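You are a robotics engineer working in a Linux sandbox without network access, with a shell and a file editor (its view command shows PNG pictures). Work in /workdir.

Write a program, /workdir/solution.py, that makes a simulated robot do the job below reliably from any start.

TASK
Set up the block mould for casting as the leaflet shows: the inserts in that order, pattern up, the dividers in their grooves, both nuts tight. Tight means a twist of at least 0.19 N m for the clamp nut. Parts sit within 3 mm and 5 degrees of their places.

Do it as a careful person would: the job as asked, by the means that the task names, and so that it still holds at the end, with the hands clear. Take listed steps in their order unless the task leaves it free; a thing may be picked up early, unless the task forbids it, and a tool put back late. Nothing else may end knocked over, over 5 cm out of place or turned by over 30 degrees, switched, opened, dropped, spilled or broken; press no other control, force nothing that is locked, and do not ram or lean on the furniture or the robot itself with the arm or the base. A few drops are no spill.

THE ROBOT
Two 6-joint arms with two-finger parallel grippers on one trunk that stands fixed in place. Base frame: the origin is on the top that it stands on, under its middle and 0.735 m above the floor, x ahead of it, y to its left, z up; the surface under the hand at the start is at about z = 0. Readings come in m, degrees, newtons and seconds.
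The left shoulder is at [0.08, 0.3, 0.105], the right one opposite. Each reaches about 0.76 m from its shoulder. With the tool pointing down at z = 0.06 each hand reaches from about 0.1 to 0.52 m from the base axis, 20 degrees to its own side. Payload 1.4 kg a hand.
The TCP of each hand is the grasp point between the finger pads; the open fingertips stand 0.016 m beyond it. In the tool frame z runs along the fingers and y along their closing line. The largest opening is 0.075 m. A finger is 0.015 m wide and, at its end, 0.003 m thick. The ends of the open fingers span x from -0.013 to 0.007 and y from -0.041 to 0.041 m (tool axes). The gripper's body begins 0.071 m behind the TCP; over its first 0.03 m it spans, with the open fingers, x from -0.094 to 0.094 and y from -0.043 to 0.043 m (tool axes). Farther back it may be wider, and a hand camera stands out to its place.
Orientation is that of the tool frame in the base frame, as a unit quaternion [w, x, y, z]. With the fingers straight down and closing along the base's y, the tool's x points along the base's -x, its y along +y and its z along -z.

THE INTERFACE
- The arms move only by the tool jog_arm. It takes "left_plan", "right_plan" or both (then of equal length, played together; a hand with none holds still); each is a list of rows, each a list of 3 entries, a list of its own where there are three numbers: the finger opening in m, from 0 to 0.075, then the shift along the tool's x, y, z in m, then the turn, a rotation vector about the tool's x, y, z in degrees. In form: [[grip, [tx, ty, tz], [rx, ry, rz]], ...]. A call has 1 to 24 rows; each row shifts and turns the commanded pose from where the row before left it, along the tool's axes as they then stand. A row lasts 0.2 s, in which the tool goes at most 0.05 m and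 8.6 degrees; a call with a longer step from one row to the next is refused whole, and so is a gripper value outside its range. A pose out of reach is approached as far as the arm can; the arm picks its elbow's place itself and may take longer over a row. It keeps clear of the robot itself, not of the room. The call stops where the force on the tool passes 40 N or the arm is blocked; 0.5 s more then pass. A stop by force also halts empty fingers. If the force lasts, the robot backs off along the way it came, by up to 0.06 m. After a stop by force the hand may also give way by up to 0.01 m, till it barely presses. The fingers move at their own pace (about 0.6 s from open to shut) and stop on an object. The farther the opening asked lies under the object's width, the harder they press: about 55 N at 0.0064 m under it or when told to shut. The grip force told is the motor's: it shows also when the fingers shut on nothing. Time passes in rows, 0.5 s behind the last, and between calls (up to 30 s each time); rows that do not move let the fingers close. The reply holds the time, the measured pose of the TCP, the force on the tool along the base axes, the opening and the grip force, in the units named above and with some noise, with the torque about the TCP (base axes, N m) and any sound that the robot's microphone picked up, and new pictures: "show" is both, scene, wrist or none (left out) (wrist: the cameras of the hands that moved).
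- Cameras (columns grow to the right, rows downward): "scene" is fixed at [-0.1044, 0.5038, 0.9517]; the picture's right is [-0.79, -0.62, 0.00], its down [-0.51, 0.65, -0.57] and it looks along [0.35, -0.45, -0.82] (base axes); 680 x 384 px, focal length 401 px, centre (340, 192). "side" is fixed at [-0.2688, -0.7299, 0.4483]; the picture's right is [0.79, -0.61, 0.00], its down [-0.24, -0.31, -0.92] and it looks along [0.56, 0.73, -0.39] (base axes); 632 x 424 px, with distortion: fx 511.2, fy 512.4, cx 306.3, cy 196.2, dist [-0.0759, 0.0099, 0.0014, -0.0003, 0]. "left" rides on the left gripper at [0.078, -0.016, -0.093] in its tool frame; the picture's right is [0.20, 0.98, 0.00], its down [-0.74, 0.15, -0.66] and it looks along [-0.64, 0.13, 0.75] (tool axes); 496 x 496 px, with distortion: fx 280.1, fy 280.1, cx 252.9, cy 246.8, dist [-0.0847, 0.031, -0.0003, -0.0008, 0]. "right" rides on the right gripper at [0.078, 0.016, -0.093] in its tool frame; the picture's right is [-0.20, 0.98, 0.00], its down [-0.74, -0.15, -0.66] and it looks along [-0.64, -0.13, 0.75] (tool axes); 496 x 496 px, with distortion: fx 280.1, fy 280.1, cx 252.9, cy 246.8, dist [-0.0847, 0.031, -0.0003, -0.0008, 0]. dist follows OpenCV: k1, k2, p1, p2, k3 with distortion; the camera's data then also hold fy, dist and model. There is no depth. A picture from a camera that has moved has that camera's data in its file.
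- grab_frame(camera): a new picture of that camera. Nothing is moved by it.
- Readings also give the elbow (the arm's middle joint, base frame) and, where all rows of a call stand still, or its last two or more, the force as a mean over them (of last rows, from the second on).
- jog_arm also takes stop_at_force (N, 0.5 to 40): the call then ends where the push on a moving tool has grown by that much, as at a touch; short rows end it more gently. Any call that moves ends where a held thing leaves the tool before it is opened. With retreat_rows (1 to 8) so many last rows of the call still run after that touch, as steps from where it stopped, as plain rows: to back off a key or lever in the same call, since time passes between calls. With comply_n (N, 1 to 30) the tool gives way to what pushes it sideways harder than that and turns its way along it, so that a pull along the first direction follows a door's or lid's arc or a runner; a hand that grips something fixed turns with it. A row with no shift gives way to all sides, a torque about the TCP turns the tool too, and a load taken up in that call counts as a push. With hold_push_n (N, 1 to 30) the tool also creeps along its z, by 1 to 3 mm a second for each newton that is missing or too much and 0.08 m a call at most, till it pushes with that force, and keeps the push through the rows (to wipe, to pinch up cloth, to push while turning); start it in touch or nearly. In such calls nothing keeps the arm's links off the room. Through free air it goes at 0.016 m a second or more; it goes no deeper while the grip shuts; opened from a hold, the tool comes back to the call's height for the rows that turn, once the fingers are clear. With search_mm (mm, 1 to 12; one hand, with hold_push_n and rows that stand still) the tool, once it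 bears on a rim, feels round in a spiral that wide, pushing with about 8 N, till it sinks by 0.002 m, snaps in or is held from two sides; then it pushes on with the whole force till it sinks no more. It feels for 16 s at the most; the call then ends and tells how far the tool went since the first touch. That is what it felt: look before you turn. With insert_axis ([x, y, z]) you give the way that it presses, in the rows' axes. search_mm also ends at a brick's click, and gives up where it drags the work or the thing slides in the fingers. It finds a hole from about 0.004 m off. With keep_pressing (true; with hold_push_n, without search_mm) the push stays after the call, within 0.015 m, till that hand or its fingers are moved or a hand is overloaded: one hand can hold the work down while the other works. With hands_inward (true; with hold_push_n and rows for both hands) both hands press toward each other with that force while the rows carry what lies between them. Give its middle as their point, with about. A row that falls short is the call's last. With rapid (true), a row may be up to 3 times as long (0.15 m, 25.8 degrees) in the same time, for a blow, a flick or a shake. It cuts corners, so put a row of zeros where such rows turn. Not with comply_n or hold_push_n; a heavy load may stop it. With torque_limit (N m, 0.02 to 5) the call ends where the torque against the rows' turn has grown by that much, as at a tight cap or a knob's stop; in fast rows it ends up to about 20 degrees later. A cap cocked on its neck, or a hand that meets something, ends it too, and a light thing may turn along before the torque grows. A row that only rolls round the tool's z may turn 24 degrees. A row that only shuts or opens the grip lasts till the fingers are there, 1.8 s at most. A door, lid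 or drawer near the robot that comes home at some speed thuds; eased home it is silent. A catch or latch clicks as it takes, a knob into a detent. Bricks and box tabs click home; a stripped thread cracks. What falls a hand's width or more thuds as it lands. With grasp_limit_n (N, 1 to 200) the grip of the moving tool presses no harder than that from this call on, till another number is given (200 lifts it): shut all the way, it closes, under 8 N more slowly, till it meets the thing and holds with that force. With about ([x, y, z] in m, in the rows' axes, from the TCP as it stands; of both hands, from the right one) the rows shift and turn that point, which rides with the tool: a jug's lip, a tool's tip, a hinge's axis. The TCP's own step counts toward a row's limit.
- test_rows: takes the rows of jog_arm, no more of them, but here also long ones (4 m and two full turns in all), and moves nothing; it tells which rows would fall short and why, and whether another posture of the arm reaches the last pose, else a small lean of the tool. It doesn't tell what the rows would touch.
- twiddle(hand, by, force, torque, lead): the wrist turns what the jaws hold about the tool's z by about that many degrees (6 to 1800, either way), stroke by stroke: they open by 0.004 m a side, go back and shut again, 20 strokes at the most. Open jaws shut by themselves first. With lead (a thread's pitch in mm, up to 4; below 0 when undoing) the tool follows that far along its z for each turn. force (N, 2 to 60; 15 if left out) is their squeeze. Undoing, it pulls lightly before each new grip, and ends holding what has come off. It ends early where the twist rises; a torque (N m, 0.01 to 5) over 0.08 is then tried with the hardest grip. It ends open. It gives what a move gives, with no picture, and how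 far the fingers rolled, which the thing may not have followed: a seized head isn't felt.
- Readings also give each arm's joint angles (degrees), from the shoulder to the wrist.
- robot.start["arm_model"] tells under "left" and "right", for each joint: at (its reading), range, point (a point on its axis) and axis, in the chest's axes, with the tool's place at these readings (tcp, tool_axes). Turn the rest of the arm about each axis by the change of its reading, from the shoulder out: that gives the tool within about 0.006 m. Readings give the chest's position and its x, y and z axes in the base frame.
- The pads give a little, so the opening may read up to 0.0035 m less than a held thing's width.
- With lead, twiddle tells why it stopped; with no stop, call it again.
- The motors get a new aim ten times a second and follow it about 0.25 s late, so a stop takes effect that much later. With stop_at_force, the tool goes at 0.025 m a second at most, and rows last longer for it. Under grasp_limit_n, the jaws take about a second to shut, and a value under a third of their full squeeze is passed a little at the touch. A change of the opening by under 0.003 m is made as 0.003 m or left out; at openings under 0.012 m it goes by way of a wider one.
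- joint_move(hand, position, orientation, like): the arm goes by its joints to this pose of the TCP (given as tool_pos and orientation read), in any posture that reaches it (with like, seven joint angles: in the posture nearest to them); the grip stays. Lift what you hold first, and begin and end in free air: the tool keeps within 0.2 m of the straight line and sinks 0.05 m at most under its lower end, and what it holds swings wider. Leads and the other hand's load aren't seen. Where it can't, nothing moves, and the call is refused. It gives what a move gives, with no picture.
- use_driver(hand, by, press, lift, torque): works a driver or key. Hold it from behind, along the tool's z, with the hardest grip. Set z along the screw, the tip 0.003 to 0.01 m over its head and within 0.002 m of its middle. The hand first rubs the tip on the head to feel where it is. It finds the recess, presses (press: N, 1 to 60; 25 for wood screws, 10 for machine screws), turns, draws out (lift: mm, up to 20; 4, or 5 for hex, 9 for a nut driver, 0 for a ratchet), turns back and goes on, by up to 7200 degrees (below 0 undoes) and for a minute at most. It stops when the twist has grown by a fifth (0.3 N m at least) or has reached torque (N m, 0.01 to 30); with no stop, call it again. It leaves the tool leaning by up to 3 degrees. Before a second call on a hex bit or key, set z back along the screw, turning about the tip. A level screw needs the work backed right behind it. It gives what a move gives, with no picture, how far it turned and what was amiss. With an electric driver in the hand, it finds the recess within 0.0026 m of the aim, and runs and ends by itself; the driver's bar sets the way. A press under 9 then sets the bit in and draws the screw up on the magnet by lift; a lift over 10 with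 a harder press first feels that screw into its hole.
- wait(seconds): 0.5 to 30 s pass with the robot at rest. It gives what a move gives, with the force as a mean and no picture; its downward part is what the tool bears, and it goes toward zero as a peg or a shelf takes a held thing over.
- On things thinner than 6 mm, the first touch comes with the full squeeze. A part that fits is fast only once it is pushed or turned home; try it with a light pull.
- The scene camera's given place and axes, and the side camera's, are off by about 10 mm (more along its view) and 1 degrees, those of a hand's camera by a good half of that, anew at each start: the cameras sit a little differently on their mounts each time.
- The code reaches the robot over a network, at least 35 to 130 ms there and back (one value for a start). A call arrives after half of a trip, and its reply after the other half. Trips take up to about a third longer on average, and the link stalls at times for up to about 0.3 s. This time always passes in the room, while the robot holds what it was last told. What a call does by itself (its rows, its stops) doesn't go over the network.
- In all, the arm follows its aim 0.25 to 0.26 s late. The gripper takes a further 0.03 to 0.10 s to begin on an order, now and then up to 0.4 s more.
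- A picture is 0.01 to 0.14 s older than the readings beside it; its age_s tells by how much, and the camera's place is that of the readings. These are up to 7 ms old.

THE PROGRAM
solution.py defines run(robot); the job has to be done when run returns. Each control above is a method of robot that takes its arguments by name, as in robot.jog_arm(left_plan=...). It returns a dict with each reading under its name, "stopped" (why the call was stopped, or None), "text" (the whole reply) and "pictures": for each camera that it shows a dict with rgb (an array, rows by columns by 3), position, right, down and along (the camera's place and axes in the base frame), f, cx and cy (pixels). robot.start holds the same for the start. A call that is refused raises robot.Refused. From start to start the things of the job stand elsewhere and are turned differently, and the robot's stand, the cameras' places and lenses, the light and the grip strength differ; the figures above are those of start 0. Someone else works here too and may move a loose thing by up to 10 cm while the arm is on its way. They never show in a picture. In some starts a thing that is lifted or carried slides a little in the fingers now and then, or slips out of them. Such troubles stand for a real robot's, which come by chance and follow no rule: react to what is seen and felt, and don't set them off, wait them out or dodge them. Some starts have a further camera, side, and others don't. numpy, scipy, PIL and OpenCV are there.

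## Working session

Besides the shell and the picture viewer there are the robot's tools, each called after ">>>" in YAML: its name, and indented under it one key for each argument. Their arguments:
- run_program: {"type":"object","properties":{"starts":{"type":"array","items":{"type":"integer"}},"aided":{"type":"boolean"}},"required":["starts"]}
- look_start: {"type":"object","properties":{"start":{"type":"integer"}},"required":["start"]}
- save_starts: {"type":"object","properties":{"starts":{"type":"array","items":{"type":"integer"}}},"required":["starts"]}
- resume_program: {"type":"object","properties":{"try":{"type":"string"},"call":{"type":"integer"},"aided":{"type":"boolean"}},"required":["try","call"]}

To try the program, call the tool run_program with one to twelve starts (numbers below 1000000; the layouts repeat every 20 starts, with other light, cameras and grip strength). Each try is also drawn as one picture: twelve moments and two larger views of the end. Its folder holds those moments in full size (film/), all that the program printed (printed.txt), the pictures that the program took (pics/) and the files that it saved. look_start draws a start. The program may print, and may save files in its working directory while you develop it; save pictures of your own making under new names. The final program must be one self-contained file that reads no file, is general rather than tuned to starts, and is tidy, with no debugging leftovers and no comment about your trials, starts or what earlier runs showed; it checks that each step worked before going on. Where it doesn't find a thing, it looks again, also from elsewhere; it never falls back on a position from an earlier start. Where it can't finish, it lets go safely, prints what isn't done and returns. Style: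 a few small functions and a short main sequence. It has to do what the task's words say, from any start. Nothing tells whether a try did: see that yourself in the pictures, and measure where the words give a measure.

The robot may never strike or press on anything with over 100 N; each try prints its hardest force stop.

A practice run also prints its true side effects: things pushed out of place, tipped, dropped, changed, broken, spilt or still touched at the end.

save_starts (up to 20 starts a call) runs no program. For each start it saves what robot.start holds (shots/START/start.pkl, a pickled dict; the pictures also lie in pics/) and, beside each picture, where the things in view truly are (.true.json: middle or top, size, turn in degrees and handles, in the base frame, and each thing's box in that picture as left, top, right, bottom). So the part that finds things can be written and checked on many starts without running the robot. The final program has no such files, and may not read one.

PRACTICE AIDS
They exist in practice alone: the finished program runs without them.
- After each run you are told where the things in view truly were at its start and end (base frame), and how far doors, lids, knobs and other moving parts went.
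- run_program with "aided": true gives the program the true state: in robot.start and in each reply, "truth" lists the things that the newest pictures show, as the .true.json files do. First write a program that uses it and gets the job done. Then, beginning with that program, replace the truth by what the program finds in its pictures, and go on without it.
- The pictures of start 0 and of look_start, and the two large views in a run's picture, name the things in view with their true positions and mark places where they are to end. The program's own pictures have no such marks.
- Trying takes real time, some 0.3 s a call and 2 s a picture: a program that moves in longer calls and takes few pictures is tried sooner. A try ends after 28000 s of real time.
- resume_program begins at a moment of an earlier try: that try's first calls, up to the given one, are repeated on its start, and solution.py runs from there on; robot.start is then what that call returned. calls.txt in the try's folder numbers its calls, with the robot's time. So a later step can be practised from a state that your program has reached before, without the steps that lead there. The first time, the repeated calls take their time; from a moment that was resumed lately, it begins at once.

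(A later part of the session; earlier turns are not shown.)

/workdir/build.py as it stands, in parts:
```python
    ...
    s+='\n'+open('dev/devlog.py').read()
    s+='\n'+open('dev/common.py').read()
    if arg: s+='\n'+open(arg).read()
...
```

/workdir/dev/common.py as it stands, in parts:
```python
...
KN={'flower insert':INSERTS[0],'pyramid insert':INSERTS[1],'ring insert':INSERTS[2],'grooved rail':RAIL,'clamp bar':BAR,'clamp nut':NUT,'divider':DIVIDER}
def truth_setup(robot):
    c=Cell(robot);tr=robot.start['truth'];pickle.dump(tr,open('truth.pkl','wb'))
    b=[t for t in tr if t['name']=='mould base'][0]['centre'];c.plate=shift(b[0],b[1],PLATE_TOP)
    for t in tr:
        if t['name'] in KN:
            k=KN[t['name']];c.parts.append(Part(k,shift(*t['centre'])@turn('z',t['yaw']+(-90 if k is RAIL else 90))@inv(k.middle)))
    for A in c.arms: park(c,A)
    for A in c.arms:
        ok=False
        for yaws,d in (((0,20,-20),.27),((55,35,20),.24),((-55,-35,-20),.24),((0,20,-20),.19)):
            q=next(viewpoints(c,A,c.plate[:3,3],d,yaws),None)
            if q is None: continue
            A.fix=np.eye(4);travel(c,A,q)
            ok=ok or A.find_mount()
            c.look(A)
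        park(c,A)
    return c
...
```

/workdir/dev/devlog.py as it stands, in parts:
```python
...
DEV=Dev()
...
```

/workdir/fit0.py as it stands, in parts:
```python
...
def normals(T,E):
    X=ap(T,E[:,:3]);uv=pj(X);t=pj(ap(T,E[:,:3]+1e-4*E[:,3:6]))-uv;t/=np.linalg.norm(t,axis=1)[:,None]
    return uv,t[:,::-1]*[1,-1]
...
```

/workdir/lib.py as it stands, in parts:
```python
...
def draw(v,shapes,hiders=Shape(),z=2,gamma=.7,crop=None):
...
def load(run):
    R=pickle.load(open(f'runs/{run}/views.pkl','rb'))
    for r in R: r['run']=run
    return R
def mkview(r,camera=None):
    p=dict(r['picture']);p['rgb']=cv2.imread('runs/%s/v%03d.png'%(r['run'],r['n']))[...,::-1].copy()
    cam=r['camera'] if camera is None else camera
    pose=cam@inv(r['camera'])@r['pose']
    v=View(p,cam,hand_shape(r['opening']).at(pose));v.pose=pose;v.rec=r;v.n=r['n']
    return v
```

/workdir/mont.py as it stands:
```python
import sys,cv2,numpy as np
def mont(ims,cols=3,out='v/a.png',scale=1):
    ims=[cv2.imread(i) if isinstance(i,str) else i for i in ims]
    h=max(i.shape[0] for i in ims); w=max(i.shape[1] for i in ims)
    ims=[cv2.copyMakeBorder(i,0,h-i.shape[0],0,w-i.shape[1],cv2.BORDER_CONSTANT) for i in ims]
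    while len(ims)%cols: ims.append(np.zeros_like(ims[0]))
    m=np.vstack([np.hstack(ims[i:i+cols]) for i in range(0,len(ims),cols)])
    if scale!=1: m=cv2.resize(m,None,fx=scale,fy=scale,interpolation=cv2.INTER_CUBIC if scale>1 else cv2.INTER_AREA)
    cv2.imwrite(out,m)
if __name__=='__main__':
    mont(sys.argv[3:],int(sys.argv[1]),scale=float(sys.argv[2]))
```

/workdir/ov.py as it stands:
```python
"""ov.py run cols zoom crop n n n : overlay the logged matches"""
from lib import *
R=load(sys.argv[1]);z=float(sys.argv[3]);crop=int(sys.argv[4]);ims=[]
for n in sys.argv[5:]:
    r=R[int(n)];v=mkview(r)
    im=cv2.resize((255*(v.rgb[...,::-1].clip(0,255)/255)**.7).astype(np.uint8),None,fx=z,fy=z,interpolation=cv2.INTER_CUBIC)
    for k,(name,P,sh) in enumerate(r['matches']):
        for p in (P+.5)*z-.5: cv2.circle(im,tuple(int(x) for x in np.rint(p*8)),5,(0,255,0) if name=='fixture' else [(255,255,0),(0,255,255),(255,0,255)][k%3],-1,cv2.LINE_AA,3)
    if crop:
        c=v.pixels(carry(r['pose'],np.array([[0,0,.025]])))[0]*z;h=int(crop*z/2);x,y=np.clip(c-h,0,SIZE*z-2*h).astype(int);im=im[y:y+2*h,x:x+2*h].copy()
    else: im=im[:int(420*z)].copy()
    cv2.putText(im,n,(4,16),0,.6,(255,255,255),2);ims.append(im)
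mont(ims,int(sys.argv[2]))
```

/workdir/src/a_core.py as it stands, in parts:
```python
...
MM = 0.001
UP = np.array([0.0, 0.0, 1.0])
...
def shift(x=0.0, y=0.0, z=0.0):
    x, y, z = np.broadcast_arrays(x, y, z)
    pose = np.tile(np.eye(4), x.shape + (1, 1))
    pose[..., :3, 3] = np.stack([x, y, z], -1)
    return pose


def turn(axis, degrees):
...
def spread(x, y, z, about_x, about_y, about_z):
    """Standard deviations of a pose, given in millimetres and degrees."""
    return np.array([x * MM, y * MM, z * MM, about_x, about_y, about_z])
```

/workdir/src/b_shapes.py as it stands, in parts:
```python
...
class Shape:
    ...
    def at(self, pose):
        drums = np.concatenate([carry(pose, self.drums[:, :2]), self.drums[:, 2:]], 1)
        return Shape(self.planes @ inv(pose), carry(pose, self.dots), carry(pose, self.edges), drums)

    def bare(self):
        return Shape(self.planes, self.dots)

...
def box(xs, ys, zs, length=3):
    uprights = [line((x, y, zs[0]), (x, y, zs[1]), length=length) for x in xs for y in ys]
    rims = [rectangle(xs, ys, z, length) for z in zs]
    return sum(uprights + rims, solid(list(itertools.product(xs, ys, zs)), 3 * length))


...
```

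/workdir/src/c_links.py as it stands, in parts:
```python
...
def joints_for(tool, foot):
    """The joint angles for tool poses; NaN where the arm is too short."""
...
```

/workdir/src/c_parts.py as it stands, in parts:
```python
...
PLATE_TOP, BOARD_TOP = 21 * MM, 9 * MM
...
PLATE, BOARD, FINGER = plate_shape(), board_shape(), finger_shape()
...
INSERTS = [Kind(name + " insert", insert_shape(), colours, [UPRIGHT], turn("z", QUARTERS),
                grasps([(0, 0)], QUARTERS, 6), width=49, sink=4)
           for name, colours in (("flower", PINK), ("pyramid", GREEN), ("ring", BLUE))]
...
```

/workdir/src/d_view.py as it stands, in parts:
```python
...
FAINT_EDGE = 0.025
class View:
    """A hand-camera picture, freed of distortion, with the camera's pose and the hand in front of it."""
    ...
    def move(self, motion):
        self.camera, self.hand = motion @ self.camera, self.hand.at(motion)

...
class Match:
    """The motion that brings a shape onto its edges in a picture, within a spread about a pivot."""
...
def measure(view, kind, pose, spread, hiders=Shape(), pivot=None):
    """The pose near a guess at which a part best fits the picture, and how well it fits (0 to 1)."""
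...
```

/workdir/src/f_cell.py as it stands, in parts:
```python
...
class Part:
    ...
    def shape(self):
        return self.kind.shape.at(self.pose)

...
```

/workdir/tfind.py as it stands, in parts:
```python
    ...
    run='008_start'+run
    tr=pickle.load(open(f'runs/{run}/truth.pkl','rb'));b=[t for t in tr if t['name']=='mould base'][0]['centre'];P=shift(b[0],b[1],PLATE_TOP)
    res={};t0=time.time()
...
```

```bash
cd /workdir; python3 -c "
import pickle,numpy as np
np.set_printoptions(precision=2,suppress=True,linewidth=170)
st,REC=pickle.load(open('runs/006_start0/rec.pkl','rb'))
from lib import *
foot=np.add(st['arm_model']['left']['point'][0],st['chest position'])[:2]
def fine(p,R):
    T=shift(*p);T[:3,:3]=R;return joints_for(T,foot)
def conv(q): return (np.array(q)-[0,0,0,0,90,0])*[-1,1,1,1,-1,-1]
for tag,js in (('sweep0',[0,3]),('sweep1',[1,4]),('sweep2',[2,5])):
    r=[x for x in REC if x[0]==tag]
    c0=conv(r[-1][1][-1])
    C=np.array([conv(x[1][-1])-c0 for x in r]);Q=np.array([fine(x[3],x[4])-c0 for x in r])
    for j in js:
        print('joint',j);print(' c',' '.join('%5.2f'%v for v in C[:45,j]));print(' q',' '.join('%5.2f'%v for v in Q[:45,j]))
r=[x for x in REC if x[0] in('step','still')]
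for x in r[:14]: print(x[0],fine(x[3],x[4])-conv(x[1][-1]),x[5])
"
```

```text
joint 0
 c -0.10 -0.20 -0.30 -0.40 -0.50 -0.60 -0.70 -0.80 -0.90 -1.00 -1.10 -1.20 -1.30 -1.40 -1.50 -1.40 -1.30 -1.20 -1.10 -1.00 -0.90 -0.80 -0.70 -0.60 -0.50 -0.40 -0.30 -0.20 -0.10  0.00  0.10  0.20  0.30  0.40  0.50  0.60  0.70  0.80  0.90  1.00  1.10  1.20  1.30  1.40  1.50
 q  0.01 -0.12 -0.21 -0.24 -0.31 -0.35 -0.35 -0.69 -0.83 -0.96 -0.97 -1.03 -1.18 -1.14 -1.25 -1.26 -1.25 -1.22 -1.23 -1.11 -0.99 -0.96 -0.90 -0.84 -0.77 -0.62 -0.42 -0.28 -0.34 -0.20 -0.10  0.07  0.19  0.26  0.47  0.47  0.57  0.63  0.66  0.92  0.92  1.00  1.19  1.21  1.34
joint 3
 c  0.10  0.20  0.30  0.40  0.50  0.60  0.70  0.80  0.90  1.00  1.10  1.20  1.30  1.40  1.50  1.40  1.30  1.20  1.10  1.00  0.90  0.80  0.70  0.60  0.50  0.40  0.30  0.20  0.10  0.00 -0.10 -0.20 -0.30 -0.40 -0.50 -0.60 -0.70 -0.80 -0.90 -1.00 -1.10 -1.20 -1.30 -1.40 -1.50
 q  0.63  0.53  0.51  0.53  0.57  0.70  0.46  0.62  0.87  1.03  1.03  1.11  1.13  1.13  1.19  1.16  1.14  1.32  1.32  1.09  1.15  1.16  1.15  1.19  0.95  0.98  0.85  0.61  0.46  0.54  0.46  0.46  0.21  0.26  0.05  0.03 -0.29 -0.25 -0.25 -0.68 -0.67 -0.66 -0.86 -1.03 -0.99
joint 1
 c  0.10  0.20  0.30  0.40  0.50  0.60  0.70  0.80  0.90  1.00  1.10  1.20  1.30  1.40  1.50  1.40  1.30  1.20  1.10  1.00  0.90  0.80  0.70  0.60  0.50  0.40  0.30  0.20  0.10 -0.00 -0.10 -0.20 -0.30 -0.40 -0.50 -0.60 -0.70 -0.80 -0.90 -1.00 -1.10 -1.20 -1.30 -1.40 -1.50
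 q  0.28  0.28  0.28  0.28  0.40  0.42  0.31  0.34  0.28  0.28  0.57  0.74  0.76  0.69  0.72  0.72  0.72  0.72  0.72  0.72  0.74  0.73  0.72  0.73  0.73  0.74  0.75  0.74  0.71  0.70  0.38  0.37  0.37  0.35  0.37  0.37  0.14  0.14  0.11 -0.15 -0.13 -0.06 -0.70 -0.69 -0.58
joint 4
 c -0.10 -0.20 -0.30 -0.40 -0.50 -0.60 -0.70 -0.80 -0.90 -1.00 -1.10 -1.20 -1.30 -1.40 -1.50 -1.40 -1.30 -1.20 -1.10 -1.00 -0.90 -0.80 -0.70 -0.60 -0.50 -0.40 -0.30 -0.20 -0.10  0.00  0.10  0.20  0.30  0.40  0.50  0.60  0.70  0.80  0.90  1.00  1.10  1.20  1.30  1.40  1.50
 q -0.05 -0.05 -0.05 -0.05 -0.15 -0.14 -0.54 -0.52 -0.52 -0.52 -0.85 -0.85 -0.85 -0.81 -1.08 -1.08 -1.08 -1.09 -0.94 -0.95 -0.95 -0.96 -0.84 -0.85 -0.85 -0.75 -0.76 -0.74 -0.40 -0.28 -0.16 -0.18 -0.18  0.17  0.15  0.15  0.15  0.14  0.64  0.61  0.60  0.61  0.87  0.67  0.85
joint 2
 c  0.10  0.20  0.30  0.40  0.50  0.60  0.70  0.80  0.90  1.00  1.10  1.20  1.30  1.40  1.50  1.40  1.30  1.20  1.10  1.00  0.90  0.80  0.70  0.60  0.50  0.40  0.30  0.20  0.10  0.00 -0.10 -0.20 -0.30 -0.40 -0.50 -0.60 -0.70 -0.80 -0.90 -1.00 -1.10 -1.20 -1.30 -1.40 -1.50
 q  0.19  0.18  0.20  0.22  0.35  0.42  0.31  0.33  0.30  0.31  0.66  0.58  0.99  1.02  0.95  0.95  0.94  0.94  0.96  0.95  0.90  0.81  0.80  0.86  0.86  0.80  0.76  0.72  0.70  0.64  0.55  0.46  0.16 -0.10  0.02  0.12  0.01 -0.25 -0.25 -0.66 -0.71 -0.61 -0.62 -0.68 -0.81
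joint 5
 c -0.10 -0.20 -0.30 -0.40 -0.50 -0.60 -0.70 -0.80 -0.90 -1.00 -1.10 -1.20 -1.30 -1.40 -1.50 -1.40 -1.30 -1.20 -1.10 -1.00 -0.90 -0.80 -0.70 -0.60 -0.50 -0.40 -0.30 -0.20 -0.10  0.00  0.10  0.20  0.30  0.40  0.50  0.60  0.70  0.80  0.90  1.00  1.10  1.20  1.30  1.40  1.50
 q  0.11 -0.22 -0.16 -0.20 -0.18 -0.32 -0.37 -0.37 -0.36 -0.58 -0.54 -0.74 -0.85 -0.84 -1.20 -1.20 -1.18 -1.18 -1.19 -1.20 -1.26 -1.16 -1.17 -1.02 -1.02 -0.96 -0.87 -0.71 -0.66 -0.67 -0.68 -0.68 -0.03  0.10  0.07  0.12  0.26  0.41  0.46  0.62  0.63  0.62  0.65  1.23  1.33
step [ 0.6   0.25 -0.37 -0.15 -0.25  0.1 ] [0.9, -0.6, -0.3]
still [ 0.6   0.25 -0.34 -0.18 -0.25  0.1 ] [0.1, -0.5, 0.7]
step [-0.06 -0.31  0.    1.21 -0.37  0.56] [-0.9, -1.1, -0.1]
still [-0.03 -0.3  -0.03  1.24 -0.36  0.58] [-0.5, -0.8, -0.5]
step [ 0.48  0.74 -0.95  1.1   0.52  0.63] [-1.3, 0.6, -0.5]
still [ 0.41  0.65 -0.86  0.97  0.35  0.42] [0.4, -0.2, -0.4]
step [-0.   -0.55 -0.08 -0.06  0.34 -0.32] [-0.8, 0.5, -0.5]
still [-0.01 -0.54 -0.09 -0.06  0.33 -0.33] [-1.9, 0.5, -0.5]
step [ 0.03  0.69 -0.04 -0.03  0.38 -0.47] [0.1, 0.1, -0.1]
still [ 0.03  0.69 -0.04 -0.03  0.38 -0.47] [0.9, -0.2, -0.2]
step [ 0.06 -0.53 -0.33  0.68  0.6   0.65] [-1.6, 0.5, -1.0]
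still [ 0.07 -0.5  -0.38  0.71  0.61  0.66] [-1.0, 0.5, -0.2]
step [ 0.27  1.   -0.11  1.18  0.79  0.6 ] [1.1, -0.1, -0.1]
still [ 0.28  1.02 -0.13  1.18  0.79  0.61] [1.1, 0.2, -0.1]
```

```bash
cd /workdir; python3 ov.py 010_start3 3 2.2 230 10 11 15 18 19 22
```

```text
(no output)
```

View /workdir/v/a.png

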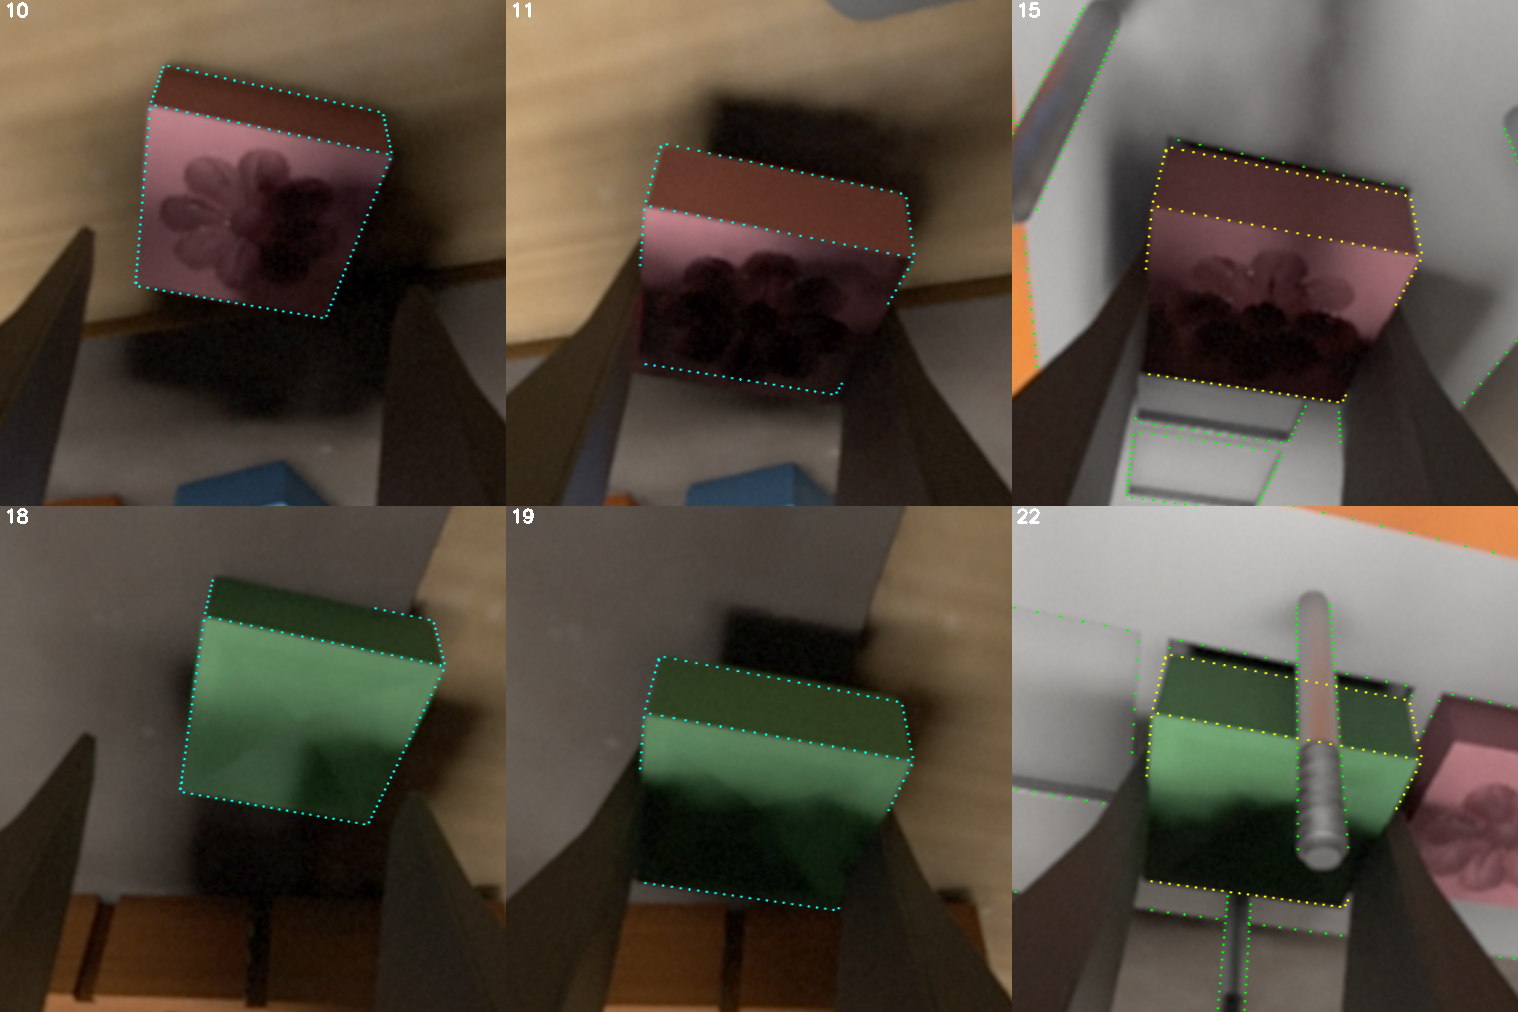

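```bash
cd /workdir; cat > tbias.py <<'EOF'
from lib import *
exec(open('dev/common.py').read())
DEV.quiet=True
mode=sys.argv[1];W=float(sys.argv[2])
if mode!='log':
    def edges_near(self, middles, normals, reach):
        offsets = np.arange(-reach - 2, reach + 2.1, 0.5)
        across = middles[:, None] + offsets[:, None] * normals[:, None]
        along = (normals[:, ::-1] * [1, -1])[:, None]
        img=self.rgb+12 if mode=='raw' else np.float32((self.rgb+12)**2.2)
        profile = sum(cv2.remap(img, np.float32(across + k * along), None, cv2.INTER_CUBIC) for k in range(-2, 3))
        profile=profile/profile.mean(1,keepdims=True)/(1 if mode=='raw' else 2.2)
        slope = norm(ndimage.gaussian_filter1d(profile, 1.5, axis=1, order=1), axis=2) * 2 / np.sqrt(3)
        before, here, after = slope[:, 2:-4], slope[:, 3:-3], slope[:, 4:-2]
        merit = ((here > before) & (here >= after)) * here / (here + FAINT_EDGE) / (1 + (offsets[3:-3] / reach) ** 2)
        best = np.arange(len(merit)), merit.argmax(1)
        bend = np.minimum(before - 2 * here + after, -1e-9)[best]
        return offsets[3:-3][best[1]] + 0.25 * (before - after)[best] / bend, here[best] * (merit[best] > 0)
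    View.edges_near=edges_near
for k in INSERTS: k.shape=box((-W/2,W/2),(-W/2,W/2),(0,float(sys.argv[3])),2)
E=[]
for run in ('010_start3','010_start10','010_start17','010_start18'):
    R=load(run);tr=pickle.load(open(f'runs/{run}/truth.pkl','rb'))
    b=[t for t in tr if t['name']=='mould base'][0]['centre'];plate=shift(b[0],b[1],PLATE_TOP)
    e=[]
    for r in R:
        names=[m[0] for m in r['matches']]
        if len(names)!=2 or names[0]!='fixture' or r['opening']>.047 or r['matches'][0][2]<.6 or not r['truth']: continue
        t=[t for t in r['truth'] if t['name']==names[1]]
        if not t or abs(t[0]['centre'][0]-b[0])>.02: continue
        k=KN[names[1]];t=t[0];pose=shift(*t['centre'])@turn('z',t['yaw']+90)@shift(z=-9.5*MM)
        v=mkview(r);m=Match(v,(PLATE+BOARD).at(plate),v.pose,spread(3,3,3,1,1,1),k.shape.at(pose).bare());v.move(inv(m.motion));hand=inv(m.motion)@v.pose
        p,fit=measure(v,k,pose,spread(2,2,2,1,1,1),PLATE.at(plate).bare())
        d=(p@shift(z=9.5*MM))[:3,3]-t['centre'];ray=np.array(t['centre'])-v.eye;ray/=norm(ray)
        h=hand[:3,0].copy();h[2]=0;h/=norm(h)
        e.append(np.r_[d@h,d@np.cross(UP,h),d[2],d@ray]*1e3);e[-1]=np.r_[e[-1],m.share,fit]
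    e=np.array(e);print(run,len(e),e.mean(0),e.std(0)[:4]) if len(e) else 0
EOF
for m in log raw lin; do echo $m; python3 tbias.py $m 49 17.8; done
```

```text
log
010_start3 10 [-2.04 -0.09 -2.28  3.04  0.68  0.66] [0.93 0.51 0.78 1.17]
010_start17 15 [-2.84 -0.44 -2.98  4.13  0.83  0.77] [1.38 0.64 1.3  1.9 ]
010_start18 5 [-1.88 -0.6  -2.27  2.98  0.9   0.77] [1.5  0.79 1.59 2.18]
raw
010_start3 10 [-2.7  -0.11 -2.61  3.74  0.75  0.69] [1.03 0.47 0.87 1.33]
010_start17 15 [-2.89 -0.66 -2.98  4.18  0.84  0.77] [1.45 0.58 1.32 1.94]
010_start18 5 [-2.56 -0.47 -2.86  3.86  0.89  0.75] [1.17 0.67 1.08 1.64]
lin
010_start3 10 [-2.81 -0.17 -2.38  3.67  0.78  0.68] [1.14 0.49 0.9  1.43]
010_start17 15 [-2.83 -0.49 -2.77  3.97  0.82  0.77] [1.38 0.64 1.23 1.84]
010_start18 5 [-1.84 -0.62 -1.99  2.75  0.83  0.75] [1.35 0.81 1.48 2.  ]
```

```bash
cd /workdir; cat > tb2.py <<'EOF'
from lib import *
exec(open('dev/common.py').read())
DEV.quiet=True
for run in ('010_start17',):
    R=load(run);tr=pickle.load(open(f'runs/{run}/truth.pkl','rb'))
    b=[t for t in tr if t['name']=='mould base'][0]['centre'];plate=shift(b[0],b[1],PLATE_TOP)
    for r in R[8:]:
        names=[m[0] for m in r['matches']]
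        if len(names)!=2 or names[0]!='fixture' or r['matches'][0][2]<.6 or not r['truth']: continue
        t=[t for t in r['truth'] if t['name']==names[1]]
        if not t : continue
        k=KN[names[1]];t=t[0];pose=shift(*t['centre'])@turn('z',t['yaw']+90)@shift(z=-9.5*MM)
        v=mkview(r);m=Match(v,(PLATE+BOARD).at(plate),v.pose,spread(3,3,3,1,1,1),k.shape.at(pose).bare());v.move(inv(m.motion));hand=inv(m.motion)@v.pose
        p,fit=measure(v,k,pose,spread(2,2,2,1,1,1),PLATE.at(plate).bare())
        print(r['n'],names[1][:4],'%.1f'%(r['opening']*1e3),'true',(np.array(t['centre'])-plate[:3,3])*1e3,t['tilt'],'meas',((p@shift(z=9.5*MM))[:3,3]-plate[:3,3])*1e3,'tcp',(hand[:3,3]-plate[:3,3])*1e3,'eye',((v.eye-plate[:3,3])*1e3).round(),'%.2f %.2f'%(m.share,fit))
EOF
python3 tb2.py
```

```text
9 flow 66.9 true [-128.  120.   -2.] 0 meas [-127.95  120.05   -2.31] tcp [-126.73  121.17   38.97] eye [-216.  144.  122.] 0.87 0.80
10 flow 45.3 true [-128.  120.   21.] 1 meas [-128.48  121.38   21.36] tcp [-131.3   120.88   33.81] eye [-221.  143.  117.] 0.84 0.54
11 flow 45.3 true [ 2. 62. 22.] 1 meas [ 1.92 60.   19.43] tcp [ 2.13 64.77 34.77] eye [ -9. 158. 116.] 0.92 0.75
12 flow 45.3 true [-2. 59. 15.] 2 meas [-0.81 58.81 14.1 ] tcp [-1.96 62.24 27.06] eye [-12. 157. 106.] 0.88 0.76
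13 flow 45.3 true [ 0. 60. 15.] 2 meas [ 0.52 56.56 11.69] tcp [ 0.02 62.12 28.01] eye [-11. 151. 114.] 0.91 0.77
14 flow 45.3 true [ 0. 61. 15.] 3 meas [ 0.19 57.76 11.3 ] tcp [-0.27 63.21 27.59] eye [-10. 152. 114.] 0.87 0.76
15 flow 45.3 true [ 1. 59. 12.] 2 meas [ 0.02 58.94 11.04] tcp [ 0.91 62.03 24.06] eye [-11. 156. 104.] 0.86 0.77
16 flow 54.3 true [ 1. 59.  8.] 6 meas [ 0.76 56.83  9.07] tcp [ 2.15 61.53 57.8 ] eye [ -9. 156. 138.] 0.92 0.74
19 pyra 45.3 true [-6. -3. 23.] 1 meas [-5.54 -3.93 23.31] tcp [-8.56 -2.85 35.82] eye [-102.  -14.  117.] 0.87 0.69
20 pyra 45.3 true [-4.  1. 16.] 2 meas [-0.07  1.95 12.04] tcp [-5.94  1.26 28.22] eye [-95. -11. 115.] 0.86 0.73
21 pyra 45.3 true [-4. -1. 15.] 3 meas [ 0.12 -0.4  11.58] tcp [-5.72 -1.07 27.78] eye [-94. -12. 115.] 0.85 0.71
22 pyra 45.3 true [-4. -1. 17.] 2 meas [-0.3  -0.02 13.25] tcp [-6.24 -0.69 29.5 ] eye [-95. -12. 116.] 0.85 0.74
23 pyra 45.3 true [-4.  0. 10.] 2 meas [-0.35  0.2   6.35] tcp [-6.14 -0.42 22.36] eye [-95. -12. 109.] 0.83 0.75
24 pyra 54.3 true [-3.  0.  8.] 7 meas [-2.98 -0.17  6.22] tcp [-6.73 -0.22 53.96] eye [-95. -12. 141.] 0.88 0.81
27 ring 45.6 true [ -4. -47.  28.] 3 meas [ -3.25 -50.57  24.08] tcp [ -3.96 -45.52  40.05] eye [-15.  43. 127.] 0.67 0.78
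28 ring 45.3 true [ -1. -54.  11.] 2 meas [ -0.21 -57.6    7.08] tcp [ -0.78 -52.46  22.97] eye [-11.  37. 109.] 0.75 0.87
29 ring 45.3 true [  0. -52.  16.] 3 meas [  0.98 -55.46  12.12] tcp [  0.38 -50.62  27.88] eye [-10.  38. 114.] 0.77 0.79
30 ring 45.3 true [ -1. -52.  17.] 2 meas [ -0.33 -55.56  13.25] tcp [ -1.05 -50.43  29.25] eye [-12.  39. 116.] 0.75 0.80
31 ring 45.3 true [ -1. -52.  11.] 2 meas [ -0.03 -55.57   7.71] tcp [ -0.63 -50.67  23.59] eye [-12.  39. 110.] 0.75 0.87
32 ring 54.3 true [  0. -52.   8.] 7 meas [ -0.27 -51.94   6.92] tcp [  0.21 -51.45  55.45] eye [-11.  37. 142.] 0.85 0.81
```

```bash
cd /workdir; cat > tb3.py <<'EOF'
from lib import *
exec(open('dev/common.py').read())
DEV.quiet=True
run='010_start17';ims=[]
R=load(run);tr=pickle.load(open(f'runs/{run}/truth.pkl','rb'))
b=[t for t in tr if t['name']=='mould base'][0]['centre'];plate=shift(b[0],b[1],PLATE_TOP)
for n in (12,13,19,21):
        r=R[n];names=[m[0] for m in r['matches']]
        t=[t for t in r['truth'] if t['name']==names[1]]
        k=KN[names[1]];t=t[0];pose=shift(*t['centre'])@turn('z',t['yaw']+90)@shift(z=-9.5*MM)
        v=mkview(r);m=Match(v,(PLATE+BOARD).at(plate),v.pose,spread(3,3,3,1,1,1),k.shape.at(pose).bare());v.move(inv(m.motion));hand=inv(m.motion)@v.pose
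        p,fit=measure(v,k,pose,spread(2,2,2,1,1,1),PLATE.at(plate).bare())
        ims.append(draw(v,[k.shape.at(p)],z=4,crop=165,gamma=.55))
mont(ims,2)
EOF
python3 tb3.py
```

```text
(no output)
```

View /workdir/v/a.png

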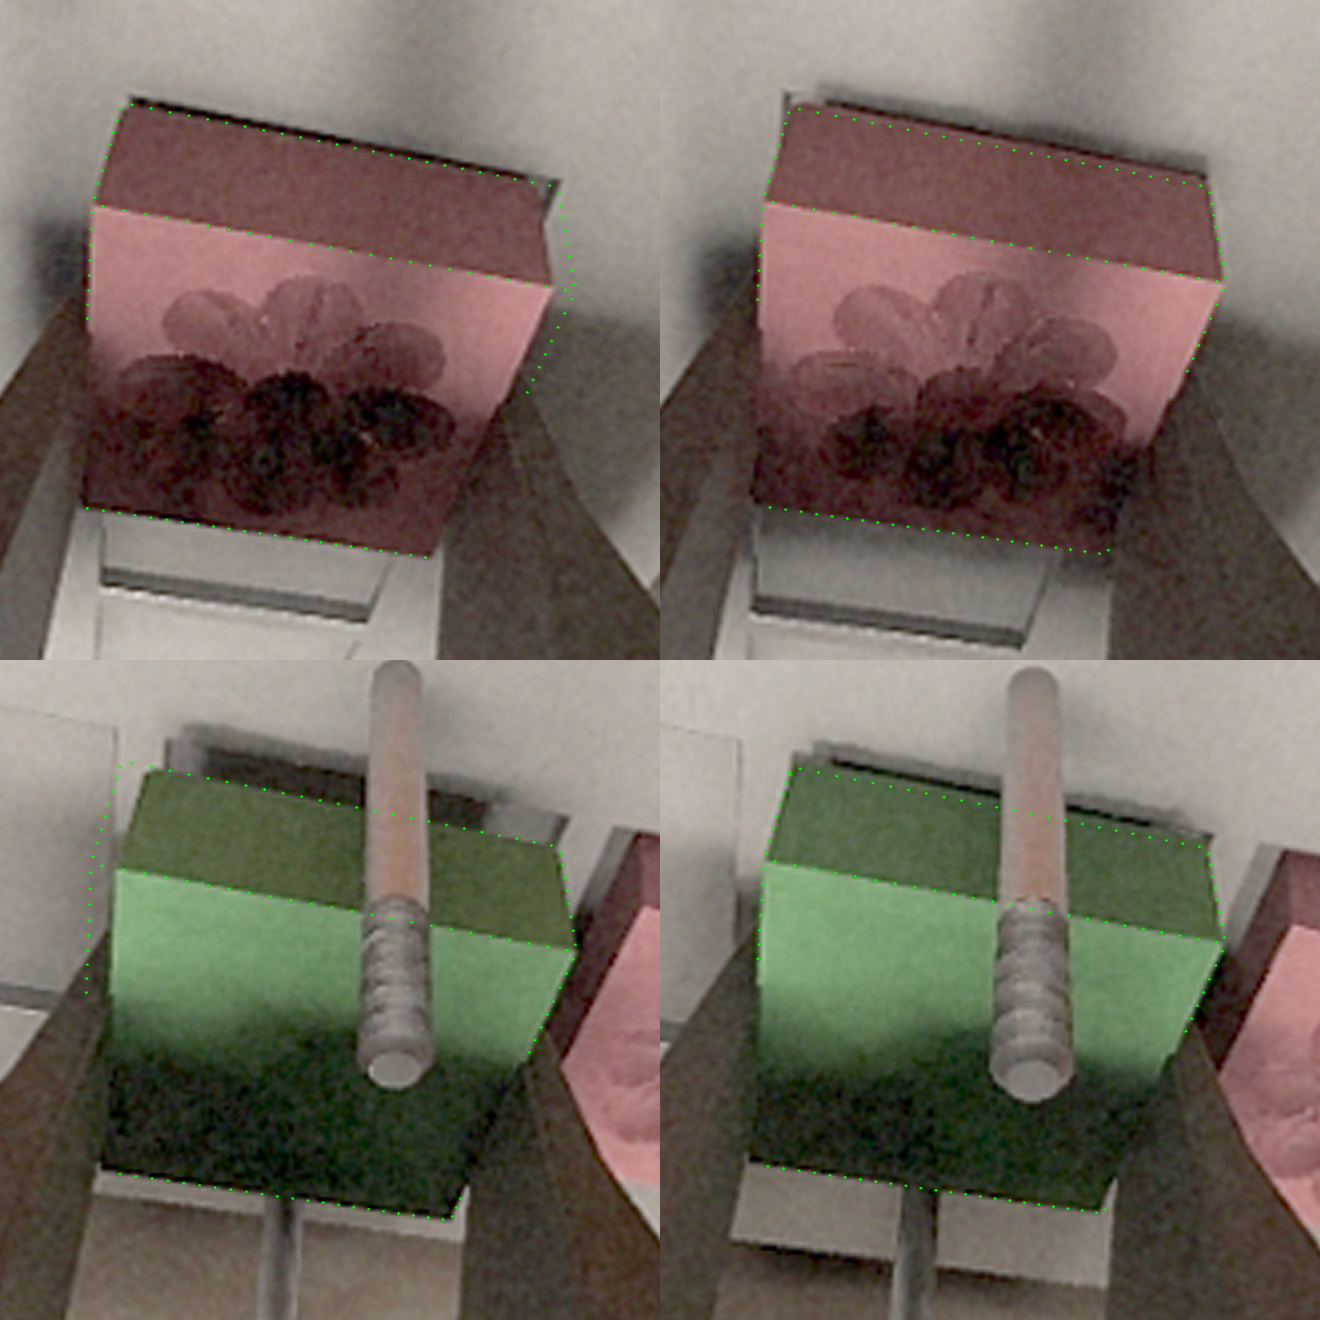

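```bash
cd /workdir; for r in 009_start3 010_start10 010_start17 010_start18; do echo $r; grep -n "PLAN\|jog\|closed\|pick fit" runs/$r/log.txt | cut -c1-200; tail -2 runs/$r/printed.txt | cut -c1-200; done; head -40 runs/010_start18/calls.txt | tail -22 | cut -c1-150
```

```text
009_start3
24:PLAN flower insert 2.644426997921141 left [  0.     2.69  22.4  123.66 123.66  -7.56]
27:  pick fit 0.65
31:  closed 0.0456 50.0
36:  jog left 12 {} stop stopped in row 7 (left hand): the held thing left the tool; the commanded pose is now the measured one F [-1.6, 1.6, -1.8] t 63.8
    raise Trouble("the way is not clear")
<run_path>.Trouble: the way is not clear
010_start10
24:PLAN flower insert 2.595968952613036 left [  0.     2.69  22.4  123.66 123.66  -7.56]
27:  pick fit 0.01
29:  closed 0.0 43.3
72:PLAN pyramid insert inf None False
                                                             ~~~~~~~~~~^~~~~~~
ValueError: matmul: Input operand 1 does not have enough dimensions (has 0, gufunc core with signature (n?,k),(k,m?)->(n?,m?) requires 1)
010_start17
22:PLAN flower insert 2.5817493604262807 left [  0.     2.69  22.4  123.66 123.66  -7.56]
26:  pick fit 0.82
30:  closed 0.0453 55.6
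75:PLAN pyramid insert 2.8606303955696073 left [  0.     2.69  22.4  123.66 123.66  -7.56]
78:  pick fit 0.98
81:  closed 0.0453 55.9
125:PLAN ring insert 2.64744496608493 left [ -2.69   0.    22.4    0.   173.     0.  ]
128:  pick fit 0.92
132:  closed 0.0456 55.8
010_start18
22:PLAN flower insert 2.8220406316501805 left [ -2.69   0.    22.4    0.   173.     0.  ]
25:  pick fit 0.80
27:  closed 0.0456 53.2
68:PLAN pyramid insert 3.159637627903322 left [   4.6    -0.     22.55 -178.66    0.     21.94]
71:  pick fit 0.95
74:  closed 0.0456 54.2
79:  jog left 13 {} stop stopped in row 5 (left hand): the held thing left the tool; the commanded pose is now the measured one F [-1.8, 0.6, -1.6] t 113.7
    raise Trouble("the way is not clear")
<run_path>.Trouble: the way is not clear
19 30.8 s grab_frame
20 33.2 s jog_arm
21 33.2 s grab_frame
22 37.1 s jog_arm
23 40.6 s jog_arm
24 41.8 s jog_arm
25 41.8 s grab_frame
26 42.7 s jog_arm
27 43.9 s jog_arm
28 45.3 s jog_arm
29 46.5 s jog_arm
30 46.5 s grab_frame
31 48.0 s jog_arm
32 50.4 s jog_arm
33 51.9 s jog_arm
34 52.0 s grab_frame
35 56.1 s jog_arm
36 60.1 s jog_arm
37 64.0 s jog_arm
38 64.1 s grab_frame
39 68.2 s jog_arm
40 72.2 s jog_arm
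```

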